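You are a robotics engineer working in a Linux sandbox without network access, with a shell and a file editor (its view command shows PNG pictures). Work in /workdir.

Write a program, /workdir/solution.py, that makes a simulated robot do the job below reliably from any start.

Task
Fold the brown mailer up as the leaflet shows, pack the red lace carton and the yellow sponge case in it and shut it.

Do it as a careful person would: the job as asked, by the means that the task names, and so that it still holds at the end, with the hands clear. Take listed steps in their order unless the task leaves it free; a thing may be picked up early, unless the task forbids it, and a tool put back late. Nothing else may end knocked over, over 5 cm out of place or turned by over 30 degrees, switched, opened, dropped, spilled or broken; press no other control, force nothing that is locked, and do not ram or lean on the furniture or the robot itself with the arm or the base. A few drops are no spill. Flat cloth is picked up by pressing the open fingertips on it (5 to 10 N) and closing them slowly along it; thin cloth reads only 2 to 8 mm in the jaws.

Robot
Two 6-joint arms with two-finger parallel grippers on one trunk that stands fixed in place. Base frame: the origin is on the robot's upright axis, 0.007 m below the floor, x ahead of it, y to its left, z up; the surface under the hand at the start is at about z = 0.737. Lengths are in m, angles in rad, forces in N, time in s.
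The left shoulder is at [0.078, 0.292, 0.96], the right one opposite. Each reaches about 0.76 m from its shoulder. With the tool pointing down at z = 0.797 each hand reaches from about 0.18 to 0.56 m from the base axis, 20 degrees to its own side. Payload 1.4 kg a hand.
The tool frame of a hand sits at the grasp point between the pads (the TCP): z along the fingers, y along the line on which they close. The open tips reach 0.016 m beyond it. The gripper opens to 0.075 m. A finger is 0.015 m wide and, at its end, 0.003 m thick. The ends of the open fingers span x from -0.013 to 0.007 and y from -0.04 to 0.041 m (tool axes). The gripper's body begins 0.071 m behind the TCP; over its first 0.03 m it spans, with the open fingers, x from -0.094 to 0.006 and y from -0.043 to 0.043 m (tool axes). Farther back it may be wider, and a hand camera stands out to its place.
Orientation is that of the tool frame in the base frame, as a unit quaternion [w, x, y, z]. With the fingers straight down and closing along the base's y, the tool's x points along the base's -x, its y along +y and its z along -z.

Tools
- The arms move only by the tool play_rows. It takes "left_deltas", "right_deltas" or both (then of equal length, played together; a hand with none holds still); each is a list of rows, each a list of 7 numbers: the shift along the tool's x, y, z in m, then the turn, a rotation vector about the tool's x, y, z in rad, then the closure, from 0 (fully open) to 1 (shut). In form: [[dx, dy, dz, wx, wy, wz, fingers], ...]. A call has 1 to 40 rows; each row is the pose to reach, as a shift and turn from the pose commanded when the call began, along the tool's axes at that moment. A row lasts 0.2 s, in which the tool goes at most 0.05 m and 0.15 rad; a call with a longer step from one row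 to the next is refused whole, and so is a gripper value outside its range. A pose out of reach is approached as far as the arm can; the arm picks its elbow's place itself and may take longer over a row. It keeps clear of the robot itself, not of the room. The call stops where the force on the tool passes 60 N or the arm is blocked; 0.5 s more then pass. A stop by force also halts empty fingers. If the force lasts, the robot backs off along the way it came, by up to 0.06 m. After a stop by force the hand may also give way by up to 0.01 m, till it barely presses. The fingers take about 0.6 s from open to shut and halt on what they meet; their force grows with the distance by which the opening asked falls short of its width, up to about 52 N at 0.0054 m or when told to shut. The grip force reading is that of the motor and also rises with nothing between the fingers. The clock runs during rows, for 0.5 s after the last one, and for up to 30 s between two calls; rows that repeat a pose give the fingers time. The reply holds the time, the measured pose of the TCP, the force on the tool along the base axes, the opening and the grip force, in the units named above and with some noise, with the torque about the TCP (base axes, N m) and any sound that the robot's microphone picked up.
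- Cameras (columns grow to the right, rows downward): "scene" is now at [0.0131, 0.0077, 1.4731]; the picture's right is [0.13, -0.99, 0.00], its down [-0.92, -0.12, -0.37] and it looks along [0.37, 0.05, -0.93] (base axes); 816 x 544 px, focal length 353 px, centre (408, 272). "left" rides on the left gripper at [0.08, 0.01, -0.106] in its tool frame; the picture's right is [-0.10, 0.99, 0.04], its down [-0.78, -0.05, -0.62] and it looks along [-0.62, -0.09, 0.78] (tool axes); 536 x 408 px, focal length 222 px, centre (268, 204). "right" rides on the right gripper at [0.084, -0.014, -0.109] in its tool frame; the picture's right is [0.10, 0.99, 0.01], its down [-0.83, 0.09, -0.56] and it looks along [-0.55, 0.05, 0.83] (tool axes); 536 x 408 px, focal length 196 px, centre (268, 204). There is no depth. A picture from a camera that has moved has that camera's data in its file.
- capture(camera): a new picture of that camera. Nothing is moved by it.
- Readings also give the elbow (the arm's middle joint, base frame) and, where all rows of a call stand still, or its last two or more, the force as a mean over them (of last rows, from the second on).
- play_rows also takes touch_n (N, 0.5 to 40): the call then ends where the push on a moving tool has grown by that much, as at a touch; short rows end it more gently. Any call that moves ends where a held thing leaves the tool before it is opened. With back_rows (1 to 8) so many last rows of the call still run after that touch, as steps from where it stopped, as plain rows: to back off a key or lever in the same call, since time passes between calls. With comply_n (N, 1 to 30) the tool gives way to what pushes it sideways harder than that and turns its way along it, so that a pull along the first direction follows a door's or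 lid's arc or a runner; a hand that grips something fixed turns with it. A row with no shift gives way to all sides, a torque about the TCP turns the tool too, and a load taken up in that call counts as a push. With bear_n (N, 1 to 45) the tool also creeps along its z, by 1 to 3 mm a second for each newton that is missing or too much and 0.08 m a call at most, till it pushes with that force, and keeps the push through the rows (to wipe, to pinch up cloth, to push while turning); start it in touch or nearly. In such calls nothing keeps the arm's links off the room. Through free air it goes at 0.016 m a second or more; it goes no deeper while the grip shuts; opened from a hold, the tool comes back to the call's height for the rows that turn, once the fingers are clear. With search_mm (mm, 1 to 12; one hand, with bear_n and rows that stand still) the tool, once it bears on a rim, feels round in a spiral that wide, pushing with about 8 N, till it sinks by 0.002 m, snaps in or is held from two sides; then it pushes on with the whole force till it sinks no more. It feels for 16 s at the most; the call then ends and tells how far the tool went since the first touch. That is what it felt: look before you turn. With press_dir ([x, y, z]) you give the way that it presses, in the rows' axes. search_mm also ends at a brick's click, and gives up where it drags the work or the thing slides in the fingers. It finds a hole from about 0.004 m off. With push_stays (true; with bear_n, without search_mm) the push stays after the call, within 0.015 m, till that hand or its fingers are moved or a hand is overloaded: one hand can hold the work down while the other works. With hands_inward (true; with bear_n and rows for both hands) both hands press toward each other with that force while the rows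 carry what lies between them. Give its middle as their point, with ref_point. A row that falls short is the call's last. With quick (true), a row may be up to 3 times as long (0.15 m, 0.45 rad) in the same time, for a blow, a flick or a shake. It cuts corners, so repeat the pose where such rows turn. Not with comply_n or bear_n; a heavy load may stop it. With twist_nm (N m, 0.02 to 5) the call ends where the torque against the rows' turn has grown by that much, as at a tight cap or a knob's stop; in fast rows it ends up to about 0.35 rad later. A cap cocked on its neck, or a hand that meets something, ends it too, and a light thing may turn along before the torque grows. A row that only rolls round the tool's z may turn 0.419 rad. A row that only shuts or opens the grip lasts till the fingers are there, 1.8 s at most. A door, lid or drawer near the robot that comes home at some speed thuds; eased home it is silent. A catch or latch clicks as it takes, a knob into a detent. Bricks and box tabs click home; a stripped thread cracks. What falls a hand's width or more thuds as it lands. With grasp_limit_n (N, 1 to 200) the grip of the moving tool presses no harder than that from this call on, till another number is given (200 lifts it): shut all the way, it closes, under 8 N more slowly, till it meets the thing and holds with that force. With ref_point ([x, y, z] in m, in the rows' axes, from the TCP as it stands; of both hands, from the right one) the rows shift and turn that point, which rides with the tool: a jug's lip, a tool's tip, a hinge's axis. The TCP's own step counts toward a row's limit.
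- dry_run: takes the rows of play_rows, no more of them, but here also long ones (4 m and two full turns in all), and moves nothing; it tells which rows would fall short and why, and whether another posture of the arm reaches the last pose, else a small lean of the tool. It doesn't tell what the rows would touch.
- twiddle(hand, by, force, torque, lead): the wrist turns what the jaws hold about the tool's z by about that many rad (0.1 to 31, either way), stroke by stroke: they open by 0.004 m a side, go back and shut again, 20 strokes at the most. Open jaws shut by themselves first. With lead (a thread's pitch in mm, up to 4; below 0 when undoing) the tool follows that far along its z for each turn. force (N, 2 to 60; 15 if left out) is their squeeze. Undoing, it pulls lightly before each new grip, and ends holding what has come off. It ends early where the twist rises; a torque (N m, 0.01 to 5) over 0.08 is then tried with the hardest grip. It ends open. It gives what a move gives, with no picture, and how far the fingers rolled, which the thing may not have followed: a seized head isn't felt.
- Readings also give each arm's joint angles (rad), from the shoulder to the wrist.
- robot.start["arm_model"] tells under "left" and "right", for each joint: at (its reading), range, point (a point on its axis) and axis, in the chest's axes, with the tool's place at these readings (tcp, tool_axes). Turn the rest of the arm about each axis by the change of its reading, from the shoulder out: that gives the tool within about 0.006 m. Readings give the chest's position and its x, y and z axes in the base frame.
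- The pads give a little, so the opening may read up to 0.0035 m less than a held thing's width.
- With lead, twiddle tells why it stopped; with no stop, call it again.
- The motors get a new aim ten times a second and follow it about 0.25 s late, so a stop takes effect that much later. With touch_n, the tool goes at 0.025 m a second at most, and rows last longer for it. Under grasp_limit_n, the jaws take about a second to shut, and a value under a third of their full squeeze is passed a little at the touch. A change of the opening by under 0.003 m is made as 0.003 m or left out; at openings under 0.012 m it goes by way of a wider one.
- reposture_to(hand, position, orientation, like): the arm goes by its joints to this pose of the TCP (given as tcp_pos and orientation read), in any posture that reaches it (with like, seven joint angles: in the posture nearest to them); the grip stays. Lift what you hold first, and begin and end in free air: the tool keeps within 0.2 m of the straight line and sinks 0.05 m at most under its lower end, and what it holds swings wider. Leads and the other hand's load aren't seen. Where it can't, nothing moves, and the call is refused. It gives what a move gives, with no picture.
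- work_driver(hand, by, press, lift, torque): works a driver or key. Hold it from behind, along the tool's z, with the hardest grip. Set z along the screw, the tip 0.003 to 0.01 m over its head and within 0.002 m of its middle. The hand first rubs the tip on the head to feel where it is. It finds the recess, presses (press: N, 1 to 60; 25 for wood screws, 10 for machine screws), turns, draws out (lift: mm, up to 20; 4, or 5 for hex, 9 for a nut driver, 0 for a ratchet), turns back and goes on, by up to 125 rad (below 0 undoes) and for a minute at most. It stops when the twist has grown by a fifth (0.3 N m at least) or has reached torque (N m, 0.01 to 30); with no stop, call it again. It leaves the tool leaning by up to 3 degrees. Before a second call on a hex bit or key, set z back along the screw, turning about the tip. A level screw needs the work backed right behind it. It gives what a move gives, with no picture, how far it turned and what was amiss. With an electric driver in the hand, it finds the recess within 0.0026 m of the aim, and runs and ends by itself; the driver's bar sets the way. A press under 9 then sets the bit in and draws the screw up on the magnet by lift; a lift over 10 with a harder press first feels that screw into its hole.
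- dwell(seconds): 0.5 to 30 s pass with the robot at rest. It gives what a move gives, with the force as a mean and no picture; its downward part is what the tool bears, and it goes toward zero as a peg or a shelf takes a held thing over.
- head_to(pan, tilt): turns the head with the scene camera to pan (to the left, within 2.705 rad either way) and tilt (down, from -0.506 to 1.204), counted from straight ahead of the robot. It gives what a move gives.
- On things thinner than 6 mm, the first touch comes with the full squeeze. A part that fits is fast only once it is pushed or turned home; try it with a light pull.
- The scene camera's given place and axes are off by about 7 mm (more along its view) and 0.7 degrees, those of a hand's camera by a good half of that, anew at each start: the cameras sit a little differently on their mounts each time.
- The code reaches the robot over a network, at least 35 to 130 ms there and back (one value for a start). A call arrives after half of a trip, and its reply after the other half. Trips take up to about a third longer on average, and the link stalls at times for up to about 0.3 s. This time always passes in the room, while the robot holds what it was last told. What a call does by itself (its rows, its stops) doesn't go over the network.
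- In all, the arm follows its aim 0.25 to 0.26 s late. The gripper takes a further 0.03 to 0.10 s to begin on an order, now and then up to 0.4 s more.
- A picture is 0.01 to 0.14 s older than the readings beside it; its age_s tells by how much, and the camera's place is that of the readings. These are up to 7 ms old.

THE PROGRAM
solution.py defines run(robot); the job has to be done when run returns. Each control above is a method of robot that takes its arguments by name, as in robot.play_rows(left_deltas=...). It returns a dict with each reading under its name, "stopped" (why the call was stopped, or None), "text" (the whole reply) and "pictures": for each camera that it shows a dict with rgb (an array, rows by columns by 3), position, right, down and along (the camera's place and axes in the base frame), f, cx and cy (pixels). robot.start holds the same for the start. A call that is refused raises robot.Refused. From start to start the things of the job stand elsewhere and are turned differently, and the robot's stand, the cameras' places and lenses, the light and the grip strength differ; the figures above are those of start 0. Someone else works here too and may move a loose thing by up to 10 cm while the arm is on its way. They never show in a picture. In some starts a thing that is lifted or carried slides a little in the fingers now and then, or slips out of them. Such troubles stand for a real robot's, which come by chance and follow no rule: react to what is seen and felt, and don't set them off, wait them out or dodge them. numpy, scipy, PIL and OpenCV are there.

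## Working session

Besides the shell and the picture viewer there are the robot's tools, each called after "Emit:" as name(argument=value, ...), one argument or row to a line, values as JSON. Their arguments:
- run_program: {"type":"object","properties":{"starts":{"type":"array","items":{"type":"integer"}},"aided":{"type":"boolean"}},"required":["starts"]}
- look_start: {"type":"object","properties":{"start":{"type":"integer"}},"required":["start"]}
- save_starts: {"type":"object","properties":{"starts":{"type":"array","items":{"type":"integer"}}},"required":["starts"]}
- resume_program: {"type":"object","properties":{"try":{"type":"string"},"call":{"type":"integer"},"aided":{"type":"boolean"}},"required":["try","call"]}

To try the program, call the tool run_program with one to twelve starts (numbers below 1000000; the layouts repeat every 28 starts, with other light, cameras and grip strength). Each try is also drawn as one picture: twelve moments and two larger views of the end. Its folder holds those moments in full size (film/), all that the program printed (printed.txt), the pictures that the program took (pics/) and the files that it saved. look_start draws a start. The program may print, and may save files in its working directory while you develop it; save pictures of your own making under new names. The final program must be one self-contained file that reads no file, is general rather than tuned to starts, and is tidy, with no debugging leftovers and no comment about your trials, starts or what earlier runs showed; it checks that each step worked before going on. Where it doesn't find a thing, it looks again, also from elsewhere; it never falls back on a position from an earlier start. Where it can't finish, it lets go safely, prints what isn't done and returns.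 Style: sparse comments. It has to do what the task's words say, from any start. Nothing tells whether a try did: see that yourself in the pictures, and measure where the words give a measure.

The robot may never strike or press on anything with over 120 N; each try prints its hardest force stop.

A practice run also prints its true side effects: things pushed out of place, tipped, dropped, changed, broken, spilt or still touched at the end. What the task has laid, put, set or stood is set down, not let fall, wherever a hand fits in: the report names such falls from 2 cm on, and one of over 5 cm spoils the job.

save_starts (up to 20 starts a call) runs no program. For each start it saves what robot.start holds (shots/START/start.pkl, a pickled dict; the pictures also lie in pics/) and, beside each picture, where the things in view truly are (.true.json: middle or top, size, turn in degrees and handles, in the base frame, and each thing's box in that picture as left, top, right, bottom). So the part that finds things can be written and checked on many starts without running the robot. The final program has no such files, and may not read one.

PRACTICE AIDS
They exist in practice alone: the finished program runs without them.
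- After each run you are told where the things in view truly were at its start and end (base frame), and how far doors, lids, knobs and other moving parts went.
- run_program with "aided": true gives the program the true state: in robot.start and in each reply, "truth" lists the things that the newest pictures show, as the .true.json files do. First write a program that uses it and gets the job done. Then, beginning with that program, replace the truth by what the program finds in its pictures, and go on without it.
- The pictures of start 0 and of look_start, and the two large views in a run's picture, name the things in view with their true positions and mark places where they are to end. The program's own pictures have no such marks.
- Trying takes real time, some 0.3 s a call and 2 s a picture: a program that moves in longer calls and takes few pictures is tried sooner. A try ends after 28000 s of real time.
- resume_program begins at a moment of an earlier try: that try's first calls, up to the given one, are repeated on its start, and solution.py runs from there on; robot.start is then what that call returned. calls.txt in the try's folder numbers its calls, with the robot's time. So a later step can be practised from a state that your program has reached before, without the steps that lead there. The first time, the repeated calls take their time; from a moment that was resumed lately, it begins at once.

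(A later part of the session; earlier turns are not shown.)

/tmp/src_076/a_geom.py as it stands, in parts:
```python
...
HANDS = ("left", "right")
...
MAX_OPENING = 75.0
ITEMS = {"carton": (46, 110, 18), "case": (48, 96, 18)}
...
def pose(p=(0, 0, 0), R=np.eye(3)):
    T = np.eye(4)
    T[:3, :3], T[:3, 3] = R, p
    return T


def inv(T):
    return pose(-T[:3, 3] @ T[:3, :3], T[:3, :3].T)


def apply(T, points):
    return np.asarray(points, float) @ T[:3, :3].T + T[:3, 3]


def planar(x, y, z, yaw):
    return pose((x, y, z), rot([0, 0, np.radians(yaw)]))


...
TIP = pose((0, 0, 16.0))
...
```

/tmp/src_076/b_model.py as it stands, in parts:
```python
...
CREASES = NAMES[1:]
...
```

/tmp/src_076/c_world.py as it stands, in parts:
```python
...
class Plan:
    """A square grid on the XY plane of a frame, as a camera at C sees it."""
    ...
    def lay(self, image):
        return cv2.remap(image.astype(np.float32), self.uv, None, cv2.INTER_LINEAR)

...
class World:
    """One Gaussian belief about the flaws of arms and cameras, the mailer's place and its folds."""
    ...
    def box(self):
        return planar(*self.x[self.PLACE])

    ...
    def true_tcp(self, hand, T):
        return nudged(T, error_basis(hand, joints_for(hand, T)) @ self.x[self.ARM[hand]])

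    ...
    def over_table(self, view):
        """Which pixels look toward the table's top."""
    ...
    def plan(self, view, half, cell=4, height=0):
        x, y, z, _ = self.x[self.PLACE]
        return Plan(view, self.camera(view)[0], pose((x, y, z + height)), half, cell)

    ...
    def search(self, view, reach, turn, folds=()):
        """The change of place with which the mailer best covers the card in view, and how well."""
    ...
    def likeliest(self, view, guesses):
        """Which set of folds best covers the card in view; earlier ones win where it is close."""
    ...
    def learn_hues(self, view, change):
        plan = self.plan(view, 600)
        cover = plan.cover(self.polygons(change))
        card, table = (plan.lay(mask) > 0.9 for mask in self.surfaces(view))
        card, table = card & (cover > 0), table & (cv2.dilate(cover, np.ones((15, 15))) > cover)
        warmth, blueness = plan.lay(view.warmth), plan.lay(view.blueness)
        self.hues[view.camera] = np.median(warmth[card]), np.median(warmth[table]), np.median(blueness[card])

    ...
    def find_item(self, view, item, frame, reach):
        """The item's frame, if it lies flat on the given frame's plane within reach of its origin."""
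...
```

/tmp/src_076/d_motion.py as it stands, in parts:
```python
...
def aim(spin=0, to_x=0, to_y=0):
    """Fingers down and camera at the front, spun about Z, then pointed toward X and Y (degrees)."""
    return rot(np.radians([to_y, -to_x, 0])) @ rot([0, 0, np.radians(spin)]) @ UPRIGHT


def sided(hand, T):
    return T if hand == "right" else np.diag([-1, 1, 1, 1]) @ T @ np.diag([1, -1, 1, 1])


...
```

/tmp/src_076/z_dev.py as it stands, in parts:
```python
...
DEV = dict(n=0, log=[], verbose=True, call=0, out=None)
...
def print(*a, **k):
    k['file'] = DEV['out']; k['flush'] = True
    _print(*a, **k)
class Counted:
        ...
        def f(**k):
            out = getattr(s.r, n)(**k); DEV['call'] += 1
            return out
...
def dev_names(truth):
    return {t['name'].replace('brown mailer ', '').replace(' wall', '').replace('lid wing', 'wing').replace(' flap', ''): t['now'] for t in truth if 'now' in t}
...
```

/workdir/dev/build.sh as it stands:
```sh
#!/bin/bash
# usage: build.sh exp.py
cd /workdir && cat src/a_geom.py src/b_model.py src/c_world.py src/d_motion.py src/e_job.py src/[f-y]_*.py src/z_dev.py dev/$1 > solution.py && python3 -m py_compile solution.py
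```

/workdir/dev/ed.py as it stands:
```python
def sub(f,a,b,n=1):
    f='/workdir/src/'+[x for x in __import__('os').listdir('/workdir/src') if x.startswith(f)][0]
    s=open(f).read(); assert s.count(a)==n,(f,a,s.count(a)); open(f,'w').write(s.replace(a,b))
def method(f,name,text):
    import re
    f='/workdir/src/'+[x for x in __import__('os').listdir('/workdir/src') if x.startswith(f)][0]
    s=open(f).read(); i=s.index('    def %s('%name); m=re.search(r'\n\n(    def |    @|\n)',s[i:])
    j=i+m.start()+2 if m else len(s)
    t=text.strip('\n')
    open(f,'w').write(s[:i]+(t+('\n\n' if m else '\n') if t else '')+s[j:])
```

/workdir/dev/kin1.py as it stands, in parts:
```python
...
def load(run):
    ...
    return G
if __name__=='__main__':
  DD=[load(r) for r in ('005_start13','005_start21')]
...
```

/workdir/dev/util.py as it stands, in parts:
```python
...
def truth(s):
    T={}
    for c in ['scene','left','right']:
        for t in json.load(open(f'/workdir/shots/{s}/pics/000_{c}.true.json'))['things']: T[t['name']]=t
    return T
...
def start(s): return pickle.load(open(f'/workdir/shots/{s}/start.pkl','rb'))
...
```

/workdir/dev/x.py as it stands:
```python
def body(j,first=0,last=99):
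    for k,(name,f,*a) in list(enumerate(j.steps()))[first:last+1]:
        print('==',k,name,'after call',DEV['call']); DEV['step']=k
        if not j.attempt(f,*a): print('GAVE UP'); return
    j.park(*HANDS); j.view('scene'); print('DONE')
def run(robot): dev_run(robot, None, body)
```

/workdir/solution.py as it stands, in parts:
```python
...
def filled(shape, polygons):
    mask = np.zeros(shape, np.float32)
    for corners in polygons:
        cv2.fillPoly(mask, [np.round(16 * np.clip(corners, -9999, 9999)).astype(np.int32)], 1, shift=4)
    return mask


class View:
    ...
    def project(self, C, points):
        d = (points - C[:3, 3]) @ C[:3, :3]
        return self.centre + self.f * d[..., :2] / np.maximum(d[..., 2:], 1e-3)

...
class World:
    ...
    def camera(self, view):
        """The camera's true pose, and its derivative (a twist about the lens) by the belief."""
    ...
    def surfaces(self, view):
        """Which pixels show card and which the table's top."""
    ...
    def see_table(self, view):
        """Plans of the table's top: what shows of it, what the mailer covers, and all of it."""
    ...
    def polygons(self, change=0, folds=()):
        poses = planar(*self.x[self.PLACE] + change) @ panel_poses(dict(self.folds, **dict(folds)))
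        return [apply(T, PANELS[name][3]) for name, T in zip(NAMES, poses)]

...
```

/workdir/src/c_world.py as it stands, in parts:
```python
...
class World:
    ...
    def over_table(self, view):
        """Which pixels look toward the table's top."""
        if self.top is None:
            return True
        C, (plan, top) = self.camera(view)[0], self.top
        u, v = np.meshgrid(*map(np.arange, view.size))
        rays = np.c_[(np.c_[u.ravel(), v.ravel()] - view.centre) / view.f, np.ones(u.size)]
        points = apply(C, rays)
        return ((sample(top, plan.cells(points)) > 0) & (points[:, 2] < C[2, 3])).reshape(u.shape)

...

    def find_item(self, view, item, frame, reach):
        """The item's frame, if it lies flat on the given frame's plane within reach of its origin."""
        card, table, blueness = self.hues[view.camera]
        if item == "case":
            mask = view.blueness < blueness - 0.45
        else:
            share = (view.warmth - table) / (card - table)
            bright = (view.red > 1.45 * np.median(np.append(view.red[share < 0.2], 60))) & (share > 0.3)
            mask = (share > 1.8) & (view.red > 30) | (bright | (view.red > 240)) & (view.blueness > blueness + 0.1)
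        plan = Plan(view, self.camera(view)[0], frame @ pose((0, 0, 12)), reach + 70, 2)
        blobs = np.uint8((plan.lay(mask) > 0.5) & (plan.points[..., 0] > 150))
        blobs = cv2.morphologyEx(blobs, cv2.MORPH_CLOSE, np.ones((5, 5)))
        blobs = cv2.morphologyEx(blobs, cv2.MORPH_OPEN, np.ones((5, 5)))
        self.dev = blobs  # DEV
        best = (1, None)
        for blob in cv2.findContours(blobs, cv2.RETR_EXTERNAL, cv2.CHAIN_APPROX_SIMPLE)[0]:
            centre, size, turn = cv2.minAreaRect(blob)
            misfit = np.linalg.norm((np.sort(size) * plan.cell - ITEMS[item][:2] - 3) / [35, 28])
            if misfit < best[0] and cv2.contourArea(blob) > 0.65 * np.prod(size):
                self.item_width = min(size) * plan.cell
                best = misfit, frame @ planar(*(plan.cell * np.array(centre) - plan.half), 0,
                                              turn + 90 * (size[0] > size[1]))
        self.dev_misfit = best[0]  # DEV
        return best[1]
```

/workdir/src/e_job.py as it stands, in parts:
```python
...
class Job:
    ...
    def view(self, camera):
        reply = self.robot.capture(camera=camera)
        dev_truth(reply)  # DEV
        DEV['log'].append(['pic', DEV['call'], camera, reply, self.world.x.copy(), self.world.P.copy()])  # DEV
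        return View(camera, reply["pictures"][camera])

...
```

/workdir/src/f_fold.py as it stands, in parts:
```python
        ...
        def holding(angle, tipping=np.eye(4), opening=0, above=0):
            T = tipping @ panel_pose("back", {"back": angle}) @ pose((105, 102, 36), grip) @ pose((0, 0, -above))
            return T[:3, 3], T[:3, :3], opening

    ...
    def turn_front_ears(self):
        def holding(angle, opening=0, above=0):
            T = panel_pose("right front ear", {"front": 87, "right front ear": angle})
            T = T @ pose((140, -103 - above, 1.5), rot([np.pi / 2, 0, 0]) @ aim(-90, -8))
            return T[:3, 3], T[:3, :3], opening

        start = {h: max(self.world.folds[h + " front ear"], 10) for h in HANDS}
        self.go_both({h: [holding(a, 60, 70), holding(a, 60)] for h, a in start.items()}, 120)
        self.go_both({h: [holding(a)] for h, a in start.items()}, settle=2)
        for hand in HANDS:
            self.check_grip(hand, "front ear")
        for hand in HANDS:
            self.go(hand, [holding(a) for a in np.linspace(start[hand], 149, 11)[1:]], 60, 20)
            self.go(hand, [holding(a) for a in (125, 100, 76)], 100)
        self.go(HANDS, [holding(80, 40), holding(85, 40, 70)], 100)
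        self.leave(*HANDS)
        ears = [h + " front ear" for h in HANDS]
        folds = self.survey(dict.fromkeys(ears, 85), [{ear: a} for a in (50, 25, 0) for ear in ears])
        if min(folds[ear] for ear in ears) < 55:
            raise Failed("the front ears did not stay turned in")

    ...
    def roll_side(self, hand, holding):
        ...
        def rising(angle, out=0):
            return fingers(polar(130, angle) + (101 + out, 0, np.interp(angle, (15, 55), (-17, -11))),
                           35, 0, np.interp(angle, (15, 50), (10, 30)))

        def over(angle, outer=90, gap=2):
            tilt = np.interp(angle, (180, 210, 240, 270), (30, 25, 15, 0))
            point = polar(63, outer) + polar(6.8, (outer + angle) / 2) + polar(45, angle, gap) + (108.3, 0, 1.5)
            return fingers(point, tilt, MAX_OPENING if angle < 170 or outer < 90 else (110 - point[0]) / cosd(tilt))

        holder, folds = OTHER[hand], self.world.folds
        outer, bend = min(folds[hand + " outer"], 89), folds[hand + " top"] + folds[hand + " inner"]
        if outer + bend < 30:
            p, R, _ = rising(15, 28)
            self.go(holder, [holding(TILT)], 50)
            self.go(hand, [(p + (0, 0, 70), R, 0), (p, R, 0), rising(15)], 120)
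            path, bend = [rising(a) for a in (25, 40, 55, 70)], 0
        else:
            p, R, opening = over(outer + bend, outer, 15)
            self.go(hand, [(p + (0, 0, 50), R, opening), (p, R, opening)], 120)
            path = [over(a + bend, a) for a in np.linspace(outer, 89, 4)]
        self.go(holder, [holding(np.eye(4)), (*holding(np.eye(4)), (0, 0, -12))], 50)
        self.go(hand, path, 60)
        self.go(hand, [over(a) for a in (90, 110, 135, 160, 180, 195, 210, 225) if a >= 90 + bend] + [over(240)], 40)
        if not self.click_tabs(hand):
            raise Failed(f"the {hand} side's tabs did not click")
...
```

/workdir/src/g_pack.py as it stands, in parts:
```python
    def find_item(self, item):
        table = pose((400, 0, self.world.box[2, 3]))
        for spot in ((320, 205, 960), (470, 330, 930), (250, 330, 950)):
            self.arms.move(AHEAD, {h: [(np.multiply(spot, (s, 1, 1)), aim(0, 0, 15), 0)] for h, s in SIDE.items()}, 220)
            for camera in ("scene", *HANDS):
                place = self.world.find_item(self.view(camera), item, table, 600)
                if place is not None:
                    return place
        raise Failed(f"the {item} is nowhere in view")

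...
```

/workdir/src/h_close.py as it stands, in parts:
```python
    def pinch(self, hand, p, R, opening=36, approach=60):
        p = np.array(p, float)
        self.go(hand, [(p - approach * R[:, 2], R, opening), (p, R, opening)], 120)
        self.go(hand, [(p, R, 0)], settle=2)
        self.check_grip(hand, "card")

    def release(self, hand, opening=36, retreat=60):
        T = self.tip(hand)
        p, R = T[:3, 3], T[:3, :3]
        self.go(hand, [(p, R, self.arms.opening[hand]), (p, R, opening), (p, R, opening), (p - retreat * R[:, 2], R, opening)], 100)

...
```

```bash
cd /workdir && cat > dev/backs.py <<'E'
import sys,pickle,glob,re; sys.path.insert(0,'/workdir/dev')
from geo import *
for d in sorted(glob.glob('/workdir/runs/0*')):
    if d.split('/')[-1]<sys.argv[1]: continue
    try: L=open(d+'/log.txt').read()
    except OSError: continue
    m=re.search(r'== 8 .*call (\d+)',L)
    if not m: continue
    c=int(m[1]); log=pickle.load(open(d+'/log.pkl','rb')); s=d.split('/')[-1]; f={}
    for e in log[1:]:
        if e[0]=='play': f.update(dev_names(e[2].get('truth',[])))
        else: f.update(dev_names(e[3].get('truth',[])))
        if c+2<=e[1]<=c+12:
            if e[0]=='pic':
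                b=dict(zip(CREASES,e[-2][World.FOLD])); s+=' [seen b%.0f l%.0f]'%(b['back'],b['lid'])
            s+=' %.0f'%f.get('back',0)
    print(s)
E
python3 dev/backs.py 065
```

```text
065_start0 [seen b41 l-4] 36 36 36 84 [seen b85 l-2] 84 85 86 86 86 86 86
065_start22 [seen b37 l-2] 35 35 35 86 [seen b87 l-0] 86 86 86 86 86 86 87
065_start23 [seen b40 l-1] 38 38 38 85 [seen b86 l1] 85 86 87 87 88 88 88
065_start4 [seen b39 l-0] 37 37 37 87 [seen b87 l0] 87 87 87 87 88 88 88
065_start5 [seen b40 l-3] 37 37 37 86 [seen b87 l-1] 86 86 86 86 86 86 86
072_start1 [seen b36 l0] 35 35 35 85 [seen b85 l0] 85 86 87 87 88 88 88
072_start10 [seen b37 l-2] 35 35 35 84 [seen b87 l-1] 84 85 85 85 86 86 86
072_start2 [seen b37 l-2] 35 35 35 86 [seen b88 l-1] 86 86 85 85 86 86 86
072_start3 [seen b39 l-4] 36 36 36 84 [seen b87 l-3] 84 84 84 84 85 85 85
072_start6 [seen b39 l-2] 37 37 37 86 [seen b86 l0] 86 87 87 87 87 87 87
076_start1 [seen b37 l-0] 36 36 36 86 [seen b87 l-0] 86 86 86 87 87 87 87
076_start10 [seen b40 l-2] 38 38 38 85 [seen b87 l-2] 85 85 85 85 86 86 86
076_start2 [seen b41 l-3] 38 38 38 86 [seen b88 l-2] 86 85 85 85 85 86 86
076_start3 [seen b38 l-4] 36 36 36 85 [seen b88 l-3] 85 85 84 84 85 85 85
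077_start11 [seen b43 l-4] 39 39 39 84 [seen b1 l-3] 84 92 92 92 92 92 92
077_start12 [seen b41 l-4] 36 36 36 83 [seen b85 l-2] 83 86 86 86 86 86 86
077_start14 [seen b38 l-1] 36 36 36 86 [seen b87 l-0] 86 86 86 87 87 87 87
077_start15 [seen b42 l-3] 39 39 39 86 [seen b87 l-1] 86 86 85 86 86 86 86
077_start16 [seen b42 l-3] 39 39 39 85 [seen b87 l-2] 85 85 85 85 86 86 86
077_start17 [seen b37 l-0] 36 36 36 85 [seen b85 l0] 85 87 87 87 88 88 88
077_start7 [seen b41 l-3] 37 37 37 83 [seen b85 l-1] 83 85 86 86 86 86 86
077_start9 [seen b42 l-4] 38 38 38 82 [seen b84 l-2] 82 85 85 85 86 86 86
```

View /workdir/runs/077_start11/seen_32.jpg

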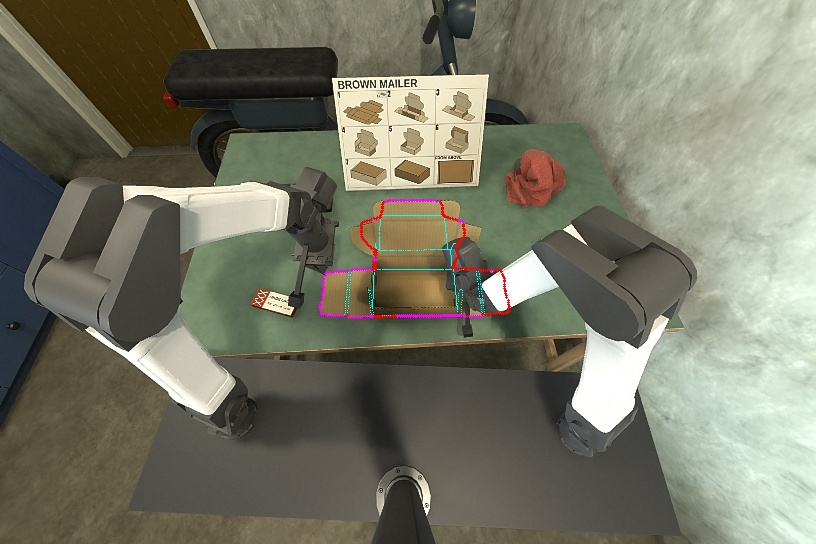

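```bash
cd /workdir && cat > dev/rp.py <<'E'
import sys,pickle,glob,re; sys.path.insert(0,'/workdir/dev')
from geo import *
import solution
solution.dev_seen=lambda *a:None
def load(run,call):
    log=pickle.load(open('/workdir/runs/%s/log.pkl'%run,'rb')); w=World(log[0][3]); w.mount,w.hues=log[0][1:3]
    pics=[e for e in log[1:] if e[0]=='pic']
    e=pics[0]; v=View(e[2],e[3]['pictures'][e[2]]); w.x,w.P=pics[1][4].copy(),pics[1][5].copy(); w.see_table(v)
    e=[e for e in pics if e[1]<=call][-1]
    w.x,w.P=e[4].copy(),e[5].copy()
    return w,View(e[2],e[3]['pictures'][e[2]]),e
E
cd dev; python3 - <<'E'
from rp import *
ims=[]
for run,call,gs in [('077_start11',133,[{'back':85},{'back':0}]),('077_start9',147,[{'right outer':0},{'right outer':90,'right top':15,'right inner':15}])]:
    w,v,e=load(run,call); card,table=w.surfaces(v); C=w.camera(v)[0]; print(w.hues['scene'])
    im=v.rgb.copy(); im[card]=(255,160,0); im[table]=(0,0,200)
    for g,c in zip(gs,[(255,255,255),(255,0,0)]):
        cover=filled(card.shape,[v.project(C,k) for k in w.polygons(0,g)])>0
        print(g,card[cover].sum(),table[cover].sum())
        cv2.drawContours(im,cv2.findContours(np.uint8(cover),0,1)[0],-1,c,1)
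    ims.append(cv2.resize(im[160:350,280:580],None,fx=1.5,fy=1.5))
cv2.imwrite('../pics/a.jpg',np.hstack(ims)[...,::-1])
E
```

```text
(np.float32(0.16773853), np.float32(-0.1574626), np.float32(-0.4635163))
{'back': 85} 12383 217
{'back': 0} 11311 85
(np.float32(0.16471209), np.float32(-0.118207544), np.float32(-0.3655502))
{'right outer': 0} 12402 505
{'right outer': 90, 'right top': 15, 'right inner': 15} 10689 397
```

View /workdir/pics/a.jpg

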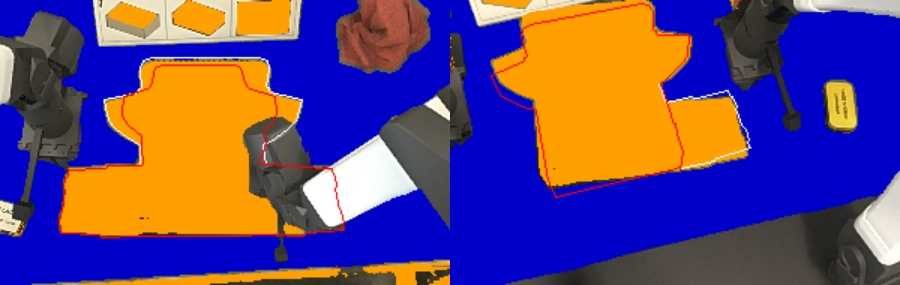

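```bash
cd /workdir/dev; python3 - <<'E'
from rp import *
ims=[]
for run in ('077_start11','077_start9','076_start7'):
    L=open('/workdir/runs/%s/log.txt'%run).read(); c=int(re.findall(r'== [36] .*call (\d+)',L)[-1])+3
    w,v,e=load(run,c); bare,cover,plan,top=w.see_table(v)
    im=np.dstack([plan.lay(v.rgb[...,k]) for k in range(3)]).astype(np.uint8).copy()
    im[bare>0]=(0,0,200); cv2.drawContours(im,cv2.findContours(top,0,1)[0],-1,(255,0,0),2)
    ims.append(im); print(run,c,top.sum(),w.over_table(v).sum(), top.dtype)
cv2.imwrite('../pics/a.jpg',np.hstack(ims)[...,::-1])
E
```

```text
077_start11 93 49963 279760 uint8
077_start9 93 52947 264478 uint8
076_start7 38 48286 258489 uint8
```

View /workdir/pics/a.jpg

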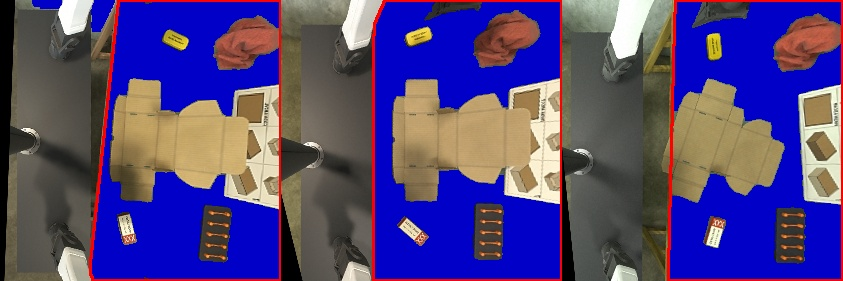

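```bash
cd /workdir/dev; python3 - <<'E'
from rp import *
run='077_start11'
w,v,e=load(run,93); w.see_table(v); top=w.top
w,v,e=load(run,133); w.top=top
card,table=w.surfaces(v); C=w.camera(v)[0]
print([(a,int(card[c].sum()),int(table[c].sum())) for a in (85,80,90,0) for c in [filled(card.shape,[v.project(C,k) for k in w.polygons(0,{'back':a})])>0]])
print(w.likeliest(v,[{'back':a} for a in (85,80,90,0)]))
im=v.rgb.copy(); im[card]=(255,160,0); im[~w.over_table(v)]//=3
cv2.imwrite('../pics/a.jpg',im[::2,::2,::-1])
E
```

```text
[(85, 0, 217), (80, 0, 977), (90, 0, 124), (0, 0, 85)]
{'back': 0}
```

View /workdir/pics/a.jpg

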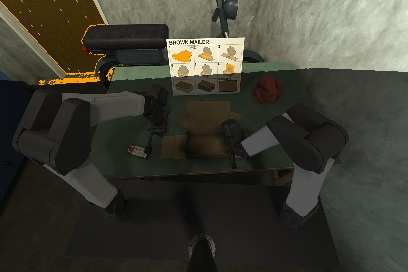

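```bash
cd /workdir/dev; python3 - <<'E'
from ed import *
sub('c','points = apply(C, rays)','points = apply(C, 1000 * rays)')
E
cd ..; dev/lg 077_start16 10 26 | cut -c1-150; echo; dev/lg 077_start17 10 26 | cut -c1-150|tail -14
```

```text
== 10 pack the carton after call 193
#194 t440 | L [-309,-194,233] e[-1,1,-1] F[-1,1,-1] w0 | R [332,-163,233] e[1,2,0] F[-1,1,-2] w0 
  TRUE [0.384, -0.002, 0.729] -93.0 tilt 0
  TRUE [0.384, -0.002, 0.729] -93.0 tilt 0
  seen 34 scene 308 of 336 [386.7   2.5 726.6 -92.9] lid=-1 tuck=-1 Rwing=-3
item carton [ 653.6 -143.8] 54.0
#197 t444 | R [655,-142,159] e[1,1,-1] F[-6,-2,-1] w75 
#198 t446 | R [654,-142,88] e[0,1,0] F[-3,-3,0] w75 
  TRUE [0.384, -0.002, 0.729] -93.0 tilt 0
item width 54.0
#200 t450 | L [-214,-22,108] e[0,-1,-2] F[-1,-4,-1] w0 | R [215,0,110] e[0,0,0] F[2,-4,0] w0 
#201 t452 | L [-307,-198,232] e[1,0,-1] F[0,0,-1] w0 | R [332,-163,234] e[1,2,0] F[0,0,-2] w0 
  TRUE [0.384, -0.002, 0.729] -93.0 tilt 0
  TRUE [0.384, -0.002, 0.729] -93.0 tilt 0
  seen 35 scene 302 of 336 [386.8   2.6 726.6 -92.9] lid=-1 tuck=-1 Rwing=-2
item carton [ 654.7 -143.6] 52.0
#204 t456 | R [655,-143,160] e[0,1,0] F[-6,-2,0] w75 
#205 t458 | R [655,-142,88] e[0,1,0] F[-5,-3,0] w75 
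  TRUE [0.384, -0.002, 0.729] -93.0 tilt 0
#207 t460 | R [655,-143,9] e[1,1,1] F[-1,-2,1] w75 
#208 t462 | R [655,-143,9] e[1,1,1] F[-3,-2,1] w44 
#209 t463 | R [656,-142,22] e[1,1,-1] F[4,3,-2] w44 
item width 52.0
#210 t467 | R [250,0,24] e[0,0,-1] F[1,-8,2] w44 back=88
#211 t468 | R [250,0,8] e[0,0,1] F[0,-4,3] w44 
#212 t470 | R [250,0,8] e[0,0,1] F[0,0,1] w58 

#178 t385 | L [-314,-190,225] e[-1,2,1] F[1,1,-2] w0 | R [332,-169,212] e[5,4,-13] F[-1,0,-3] w0  hardest press of base, trunk or arm so far: 58 N
  TRUE [0.393, -0.003, 0.736] -92.0 tilt 0
  TRUE [0.393, -0.003, 0.736] -92.0 tilt 0
  seen 33 scene 313 of 340 [388.2   1.3 735.3 -91.7]
item carton [-367.8  135.4] 59.66210174560547
#181 t388 | L [-369,138,159] e[-1,2,-1] F[2,-10,-2] w75  hardest press of base, trunk or arm so far: 58 N
#182 t390 | L [-368,135,89] e[0,0,1] F[1,0,2] w75  hardest press of base, trunk or arm so far: 58 N
  TRUE [0.393, -0.003, 0.736] -92.0 tilt 0 
#184 t392 | L [-370,137,10] e[-1,0,2] F[-1,0,2] w75  hardest press of base, trunk or arm so far: 58 N
#185 t394 | L [-370,137,10] e[-1,0,2] F[1,0,2] w45  hardest press of base, trunk or arm so far: 58 N
#186 t395 | L [-370,136,24] e[-1,0,1] F[-1,4,-3] w45  hardest press of base, trunk or arm so far: 58 N
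item width 48.0
#187 t397 | L [-191,-10,27] e[-1,0,2] F[1,3,-5] w45  hardest press of base, trunk or arm so far: 58 N
#188 t398 | L [-162,-10,84] e[-2,0,-1] F[0,1,-3] w45  hardest press of base, trunk or arm so far: 58 N
```

```bash
cd /workdir/dev; ./build.sh x.py; python3 - <<'E'
from rp import *
ims=[]
for run,c in (('077_start16',195),('077_start17',179)):
    w,v,e=load(run,c); im=v.rgb.copy(); im[~w.over_table(v)]=im[~w.over_table(v)]*0.7
    T=w.find_item(v,'carton',pose((400,0,w.box[2,3])),600); print(T[:3,3],w.dev_misfit, e[3]['right_elbow'], e[3]['right_joint angles'])
    cv2.circle(im,tuple(v.project(w.camera(v)[0],T[:3,3]).astype(int)),12,(255,0,0),2)
    ims.append(cv2.resize(im,None,fx=.7,fy=.7,interpolation=cv2.INTER_AREA))
cv2.imwrite('../pics/a.jpg',np.hstack(ims)[...,::-1])
E
grep -n "hardest" ../runs/077_start17/log.txt | head -2 | cut -c1-300; grep -l "hardest" ../runs/0[67]*/log.txt
```

```text
219:#173 t375 | R [609,-175,169] e[-43,-12,9] F[-6,-1,3] w75  the right forearm leant on something, up to 66 N hardest press of base, trunk or arm so far: 58 N stopped in row 9 (right hand): the arm was blocked (forearm on something outside); the commanded pose is now the measured one
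221:#174 t376 | L [-315,-190,223] e[0,0,0] F[2,-1,0] w0 | R [609,-175,169] e[0,0,0] F[-5,-1,3] w75  the right forearm leant on something, up to 10 N hardest press of base, trunk or arm so far: 58 N
../runs/077_start17/log.txtTraceback (most recent call last):
  File "<stdin>", line 5, in <module>
KeyError: 'right_elbow'
```

View /workdir/pics/a.jpg

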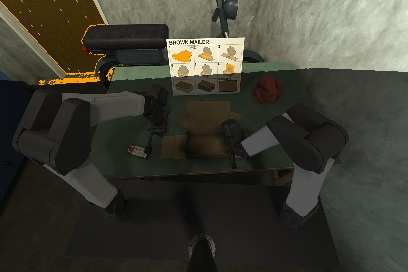

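```bash
cd /workdir/dev; python3 - <<'E'
from rp import *
ims=[]
for run,c in (('077_start16',195),('077_start17',171)):
    w,v,e=load(run,c); im=v.rgb.copy(); im[~w.over_table(v)]=im[~w.over_table(v)]*0.7
    T=w.find_item(v,'carton',pose((400,0,w.box[2,3])),600); print(T[:3,3],w.dev_misfit)
    cv2.circle(im,tuple(v.project(w.camera(v)[0],T[:3,3]).astype(int)),12,(255,0,0),2)
    ims.append(cv2.resize(im,None,fx=.7,fy=.7,interpolation=cv2.INTER_AREA))
cv2.imwrite('../pics/a.jpg',np.hstack(ims)[...,::-1])
E
```

```text
[ 210.    -643.     726.617] 0.17857142857142855
[ 205.    -645.     735.364] 0.25162735648297907
```

View /workdir/pics/a.jpg

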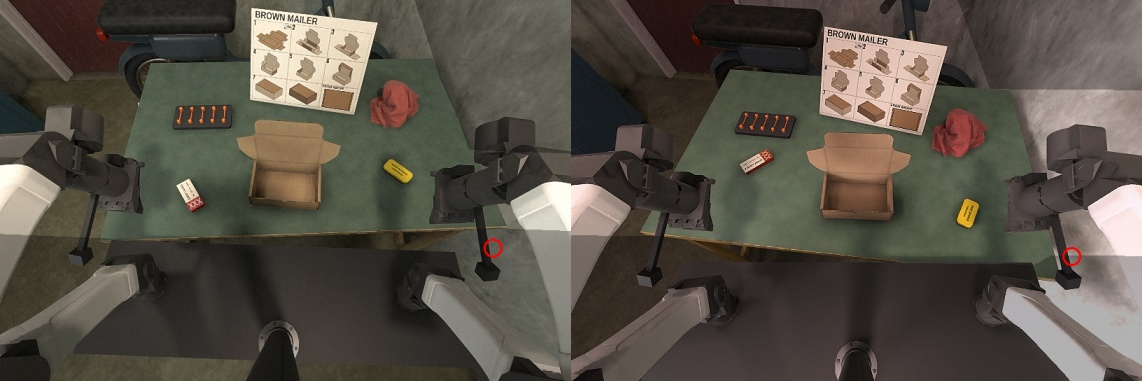

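```bash
cd /workdir/dev; python3 - <<'E'
from ed import *
method('c','find_item','''    def find_item(self, view, item, frame, reach):
        """The item's frame, if it lies flat on the given frame's plane within reach of its origin."""
        card, table, blueness = self.hues[view.camera]
        share = (view.warmth - table) / (card - table)
        mask = colour = view.blueness < blueness - 0.45 if item == "case" else (share > 1.8) & (view.red > 30)
        if item == "carton":
            bright = (view.red > 1.45 * np.median(np.append(view.red[share < 0.2], 60))) & (share > 0.3)
            mask = colour | (bright | (view.red > 240)) & (view.blueness > blueness + 0.1)
        plan = Plan(view, self.camera(view)[0], frame @ pose((0, 0, 12)), reach + 70, 2)
        blobs, colour = np.uint8((plan.lay(mask) > 0.5) & (plan.points[..., 0] > 150)), plan.lay(colour)
        blobs = cv2.morphologyEx(blobs, cv2.MORPH_CLOSE, np.ones((5, 5)))
        blobs = cv2.morphologyEx(blobs, cv2.MORPH_OPEN, np.ones((5, 5)))
        self.dev = []  # DEV
        best = (1, None)
        for blob in cv2.findContours(blobs, cv2.RETR_EXTERNAL, cv2.CHAIN_APPROX_SIMPLE)[0]:
            centre, size, turn = cv2.minAreaRect(blob)
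            coloured = colour[filled(colour.shape, [blob[:, 0]]) > 0].mean()
            misfit = np.linalg.norm((np.sort(size) * plan.cell - ITEMS[item][:2] - 3) / [35, 28])
            misfit += (coloured < 0.06) + 0.4 * (item == "carton" and coloured > 0.85)
            if misfit < 1: self.dev.append((round(misfit, 2), round(float(coloured), 2), apply(frame, (*(plan.cell * np.array(centre) - plan.half), 0))[:2]))  # DEV
            if misfit < best[0] and cv2.contourArea(blob) > 0.65 * np.prod(size):
                self.item_width = min(size) * plan.cell
                best = misfit, frame @ planar(*(plan.cell * np.array(centre) - plan.half), 0,
                                              turn + 90 * (size[0] > size[1]))
        return best[1]
''')
sub('g','item, table, 600)','item, table, 560)')
E
./build.sh x.py; cat > items.py <<'E'
from rp import *
from multiprocessing import Pool
def one(s):
    st=pickle.load(open('/workdir/shots/%s/start.pkl'%s,'rb')); w=World(st); v=View('scene',st['pictures']['scene'])
    fit,ch=w.search(v,240,72); w.learn_hues(v,ch); w.x[w.PLACE]+=ch
    out=[]
    for it in ITEMS:
        w.find_item(v,it,pose((400,0,732)),560); out.append([(float(a),b) for a,b,c in w.dev])
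    return s,out
def two(d):
    run=d.split('/')[-1]; L=open(d+'/log.txt').read(); out=[]
    for k,it in ((10,'carton'),(11,'case')):
        m=re.search(r'== %d .*call (\d+)'%k,L)
        if m:
            w,v,e=load(run,int(m[1])+2); w.find_item(v,it,pose((400,0,w.box[2,3])),560); out.append([(float(a),b) for a,b,c in w.dev])
    return run,out
if __name__=='__main__':
    with Pool(8) as p:
        r=p.map(one,sorted(os.listdir('/workdir/shots'),key=int))
        print(' '.join('%s:%s'%(s,o[0]) for s,o in r).replace(', ',','))
        print([s for s,o in r if len(o[1])>1])
        for s,o in p.map(two,sorted(glob.glob('/workdir/runs/07[67]*'))): print(s,o,end='; ')
E
python3 items.py
```

```text
0:[(0.22,0.18)] 1:[(0.32,0.23)] 2:[(0.23,0.21),(0.55,0.73)] 3:[(0.22,0.18)] 4:[(0.35,0.2)] 5:[(0.36,0.25)] 6:[(0.27,0.23)] 7:[(0.71,0.13)] 8:[(0.19,0.27)] 9:[(0.42,0.24),(0.68,0.94)] 10:[(0.25,0.25)] 11:[(0.22,0.19)] 12:[(0.21,0.13)] 13:[(0.31,0.11)] 14:[(0.26,0.23)] 15:[(0.19,0.23)] 16:[(0.28,0.23)] 17:[] 18:[(0.1,0.13)] 19:[(0.17,0.21)] 20:[(0.09,0.27)] 21:[(0.32,0.27)] 22:[(0.21,0.13)] 23:[(0.26,0.24)] 24:[(0.37,0.1)] 25:[(0.13,0.24)] 26:[(0.25,0.21)] 27:[(0.29,0.12)] 28:[] 32:[] 33:[(0.21,0.19),(0.31,0.8)] 35:[(0.29,0.14)] 36:[(0.19,0.16),(0.87,0.94)] 37:[(0.27,0.08)] 38:[(0.22,0.19)] 42:[(0.18,0.29)] 51:[(0.3,0.16)] 52:[(0.2,0.25)] 54:[(0.22,0.15)] 56:[(0.05,0.16)] 60:[] 61:[(0.06,0.24)] 71:[(0.17,0.24)] 73:[(0.41,0.33)] 78:[(0.35,0.23)] 88:[] 89:[(0.27,0.27)] 97:[(0.18,0.07)]
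['27', '97']
076_start1 [[(0.27, 0.24)], [(0.24, 0.98)]]; 076_start10 [[(0.3, 0.27)], []]; 076_start2 [[(0.23, 0.21)], [(0.27, 0.98)]]; 076_start3 [[(0.25, 0.22)], [(0.42, 0.98)]]; 076_start7 []; 077_start11 []; 077_start12 [[(0.21, 0.14)], [(0.33, 0.98)]]; 077_start14 [[(0.29, 0.22)], [(0.22, 0.99)]]; 077_start15 [[(0.2, 0.23)], [(0.29, 0.98)]]; 077_start16 [[(0.32, 0.23)]]; 077_start17 [[(0.31, 0.26)]]; 077_start7 [[(0.29, 0.24)], [(0.31, 0.98)]]; 077_start9 []; 
```

```bash
cd /workdir/dev; python3 - <<'E'
from ed import *
sub('c','(coloured < 0.06) + 0.4 * (item == "carton" and coloured > 0.85)','(coloured < 0.03) + 0.5 * (item == "carton" and coloured > 0.55)')
E
./build.sh x.py; ./lg 077_start16 9 12 | cut -c1-170; ./lg 077_start9 '#165' 20 | cut -c1-170 | grep -v "^#1\(68\|69\|70\|71\)"
```

```text
== 9 lock the other side wall after call 151
  TRUE [0.383, -0.004, 0.729] -92.0 tilt 0 Rfe=77
  MOVED? [12  0  0 -3]
  seen 31 scene 336 of 362 [384.9   1.1 726.6 -92.5] lid=-2 tuck=-1 Rwing=-3
  seen 32 scene 335 of 363 [384.8   1.1 726.6 -92.5] lid=-2 tuck=-1 Rwing=-3
#153 t357 | L [-105,8,25] e[0,0,0] F[0,0,0] w8 BOX[0.383,-0.004,0.729] -93.0 0 
#154 t358 | L [-108,9,25] e[0,1,0] F[1,1,-1] w8 BOX[0.383,-0.003,0.741] -93.0 6 
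#155 t361 | R [231,7,14] e[4,-1,-3] F[4,4,-4] w0 BOX[0.383,-0.002,0.74] -93.0 6 
#156 t362 | L [-106,7,23] e[4,13,7] F[2,0,12] w8 BOX[0.383,-0.002,0.729] -93.0 0 Router=8 Rtop=5 Rinner=4
#157 t365 | R [146,7,110] e[1,-1,-1] F[1,1,-4] w0 Router=4 Rtop=23 Rinner=-1
#158 t370 | R [94,7,24] e[0,-1,0] F[0,0,1] w33 Rfe=85 Rbe=87
#159 t372 | R [105,8,21] e[1,-2,-2] F[-2,3,-2] w12 Rfe=86
#165 t388 | R [92,12,27] e[-2,4,3] F[2,-3,5] w34 Rfe=66 Rbe=87
#166 t390 | R [105,10,21] e[1,0,-2] F[-2,2,0] w12 Rfe=68 Rbe=85
#167 t391 | R [105,9,22] e[0,-1,-1] F[-3,2,-1] w2 BOX[0.392,-0.032,0.739] -96.0 0 Rbe=90
RETRY the right side's tabs did not click
  TRUE [0.395, -0.031, 0.739] -97.0 tilt 0 Rfe=68 Rtop=20 Rinner=-1
  seen 37 scene 326 of 389 [404.2 -35.4 740.  -97.9] lid=-2 tuck=-2 Lwing=1 Rfe=81 Rwing=-3 Router=1 Rtop=8 Rinner=7
#173 t402 | L [-106,7,28] e[-1,-1,3] F[0,-1,2] w9 BOX[0.395,-0.03,0.739] -97.0 0 Linner=92
#174 t403 | L [-108,6,28] e[0,-2,3] F[3,5,5] w9 BOX[0.395,-0.03,0.751] -98.0 6 
#175 t406 | R [227,9,16] e[0,1,-1] F[-1,0,1] w0 
#176 t407 | L [-105,5,26] e[5,12,11] F[-2,-8,17] w9 BOX[0.395,-0.031,0.739] -98.0 0 Router=4 Rtop=24 Rinner=2
#177 t410 | R [145,6,110] e[0,-2,-1] F[2,-3,1] w0 Router=-0 Rtop=21 Rinner=-1
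#178 t415 | R [92,10,26] e[-2,2,2] F[2,-2,2] w34 Rfe=67 Rbe=90
#179 t417 | R [105,10,22] e[1,0,-1] F[-3,2,-1] w12 Rfe=68 Rbe=88
#180 t418 | R [106,10,22] e[1,0,-1] F[-3,3,0] w2 Rbe=91
RETRY the right side's tabs did not click
#181 t419 | L [-104,7,28] e[1,1,2] F[2,3,1] w9 | R [107,9,22] e[1,0,0] F[-4,2,0] w2 
```

```bash
cd /workdir/dev; cat > ears.py <<'E'
from rp import *
for d in sorted(glob.glob('/workdir/runs/0*')):
    if d.split('/')[-1]<sys.argv[1]: continue
    try: L=open(d+'/log.txt').read()
    except OSError: continue
    c={int(k):int(v) for k,v in re.findall(r'== (\d+) .*call (\d+)',L)}
    if 7 not in c or 8 not in c: continue
    log=pickle.load(open(d+'/log.pkl','rb')); s=d.split('/')[-1][:3]+'_'+d.split('start')[-1]; f={}; w=World(log[0][3]); F={}
    for e in log[1:]:
        if e[0]!='play': continue
        f.update(dev_names(e[2].get('truth',[]))); F[e[1]]=dict(f); w.x=e[5]
        if c[7]+3<=e[1]<=c[7]+7: s+=' %.0f/%.0f'%(f['left front ear'],f['right front ear'])
        if c[8]<e[1]<c.get(10,c.get(9,c[8])+20):
            for h in HANDS:
                p=sided(h,inv(w.box)@w.true_tcp(h,e[3][h])@TIP)[:3,3]
                if np.linalg.norm(p-(145.5,8,111))<1.5 and e[1]-3 in F:
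                    g=F[e[1]-3]; s+=' | %s fe%.0f be%.0f > %.0f,%.0f,%.0f fe%.0f'%(h[0],g[h+' front ear'],g[h+' back ear'],f[h+' outer'],f[h+' top'],f[h+' inner'],f[h+' front ear'])
    print(s[:170])
E
python3 ears.py 072; grep -n "holding(a) for a in (125" /tmp/src_056/f_fold.py /tmp/src_062/f_fold.py /tmp/src_068/f_fold.py
```

```text
072_1 149/9 76/9 77/148 77/76 77/76 | r fe76 be85 > 64,9,8 fe83
072_10 148/10 77/9 77/148 76/77 76/77 | l fe76 be87 > 63,10,8 fe84 | r fe77 be86 > 61,16,7 fe86
072_2 148/10 78/9 78/148 77/77 77/76 | l fe77 be85 > 59,15,8 fe84 | r fe76 be85 > 64,8,7 fe87
072_3 148/11 76/10 76/148 75/77 75/77 | l fe75 be85 > 62,12,8 fe82
072_6 148/10 77/9 76/149 75/77 75/77 | r fe77 be85 > 63,9,8 fe84 | l fe75 be84 > 64,11,7 fe87
076_1 148/11 75/10 75/149 75/77 75/77 | l fe75 be86 > 62,9,8 fe83 | r fe77 be85 > 43,41,13 fe81
076_10 147/12 75/11 75/150 74/78 74/78 | l fe74 be85 > 65,8,7 fe84 | r fe78 be85 > 63,12,7 fe87
076_2 150/7 79/7 80/147 78/75 78/75 | l fe78 be85 > 61,12,8 fe85 | r fe75 be85 > 64,8,7 fe87
076_3 149/9 76/9 76/148 76/76 76/76 | l fe76 be86 > 64,8,7 fe84 | r fe76 be86 > 60,19,8 fe85
077_11 149/9 77/9 79/147 77/76 77/76 | l fe77 be87 > 64,8,7 fe86
077_12 148/10 76/10 76/149 75/77 75/77 | l fe75 be86 > 58,20,8 fe82 | r fe77 be87 > 62,14,7 fe85
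077_14 150/8 77/8 78/146 77/75 77/75 | l fe77 be85 > 64,8,7 fe85 | r fe75 be84 > 62,11,8 fe86
077_15 148/11 77/9 78/147 77/76 77/76 | l fe77 be87 > 63,10,7 fe85 | r fe76 be85 > 64,9,7 fe87
077_16 148/10 76/10 76/149 75/77 75/77 | l fe75 be84 > 61,13,7 fe83 | r fe77 be85 > 4,23,-1 fe78 | r fe85 be85 > 46,46,7 fe85
077_17 147/10 76/9 76/149 76/77 76/77 | r fe77 be86 > 64,8,7 fe85 | l fe76 be85 > 61,14,7 fe86
077_7 147/12 76/10 75/150 75/78 75/78 | l fe75 be83 > 64,8,7 fe85 | r fe78 be86 > 58,17,7 fe86
077_9 148/8 77/9 77/148 77/76 77/76 | l fe77 be86 > 64,8,7 fe77 | r fe70 be85 > -0,20,-1 fe70
/tmp/src_056/f_fold.py:149:            self.go(hand, [holding(a) for a in (125, 105, 85)], 100)
/tmp/src_062/f_fold.py:143:            self.go(hand, [holding(a) for a in (125, 100, 76)], 100)
/tmp/src_068/f_fold.py:148:            self.go(hand, [holding(a) for a in (125, 100, 76)], 100)
```

```bash
cd /workdir/dev; python3 - <<'E'
from ed import *
sub('f','(125, 100, 76)','(125, 100, 83)')
sub('f','holding(80, 40), holding(85, 40, 70)','holding(83, 40), holding(85, 40, 70)')
sub('f','''        if outer + bend < 30:
            p, R, _ = rising(15, 28)
''','''        if outer + bend < 30:
            if self.failures:
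                self.pinch(hand, (98, -20, 35), aim(0, 0, 20), MAX_OPENING)
                self.release(hand, 60)
            p, R, _ = rising(15, 28)
''')
E
./build.sh x.py
```

```text
(no output)
```

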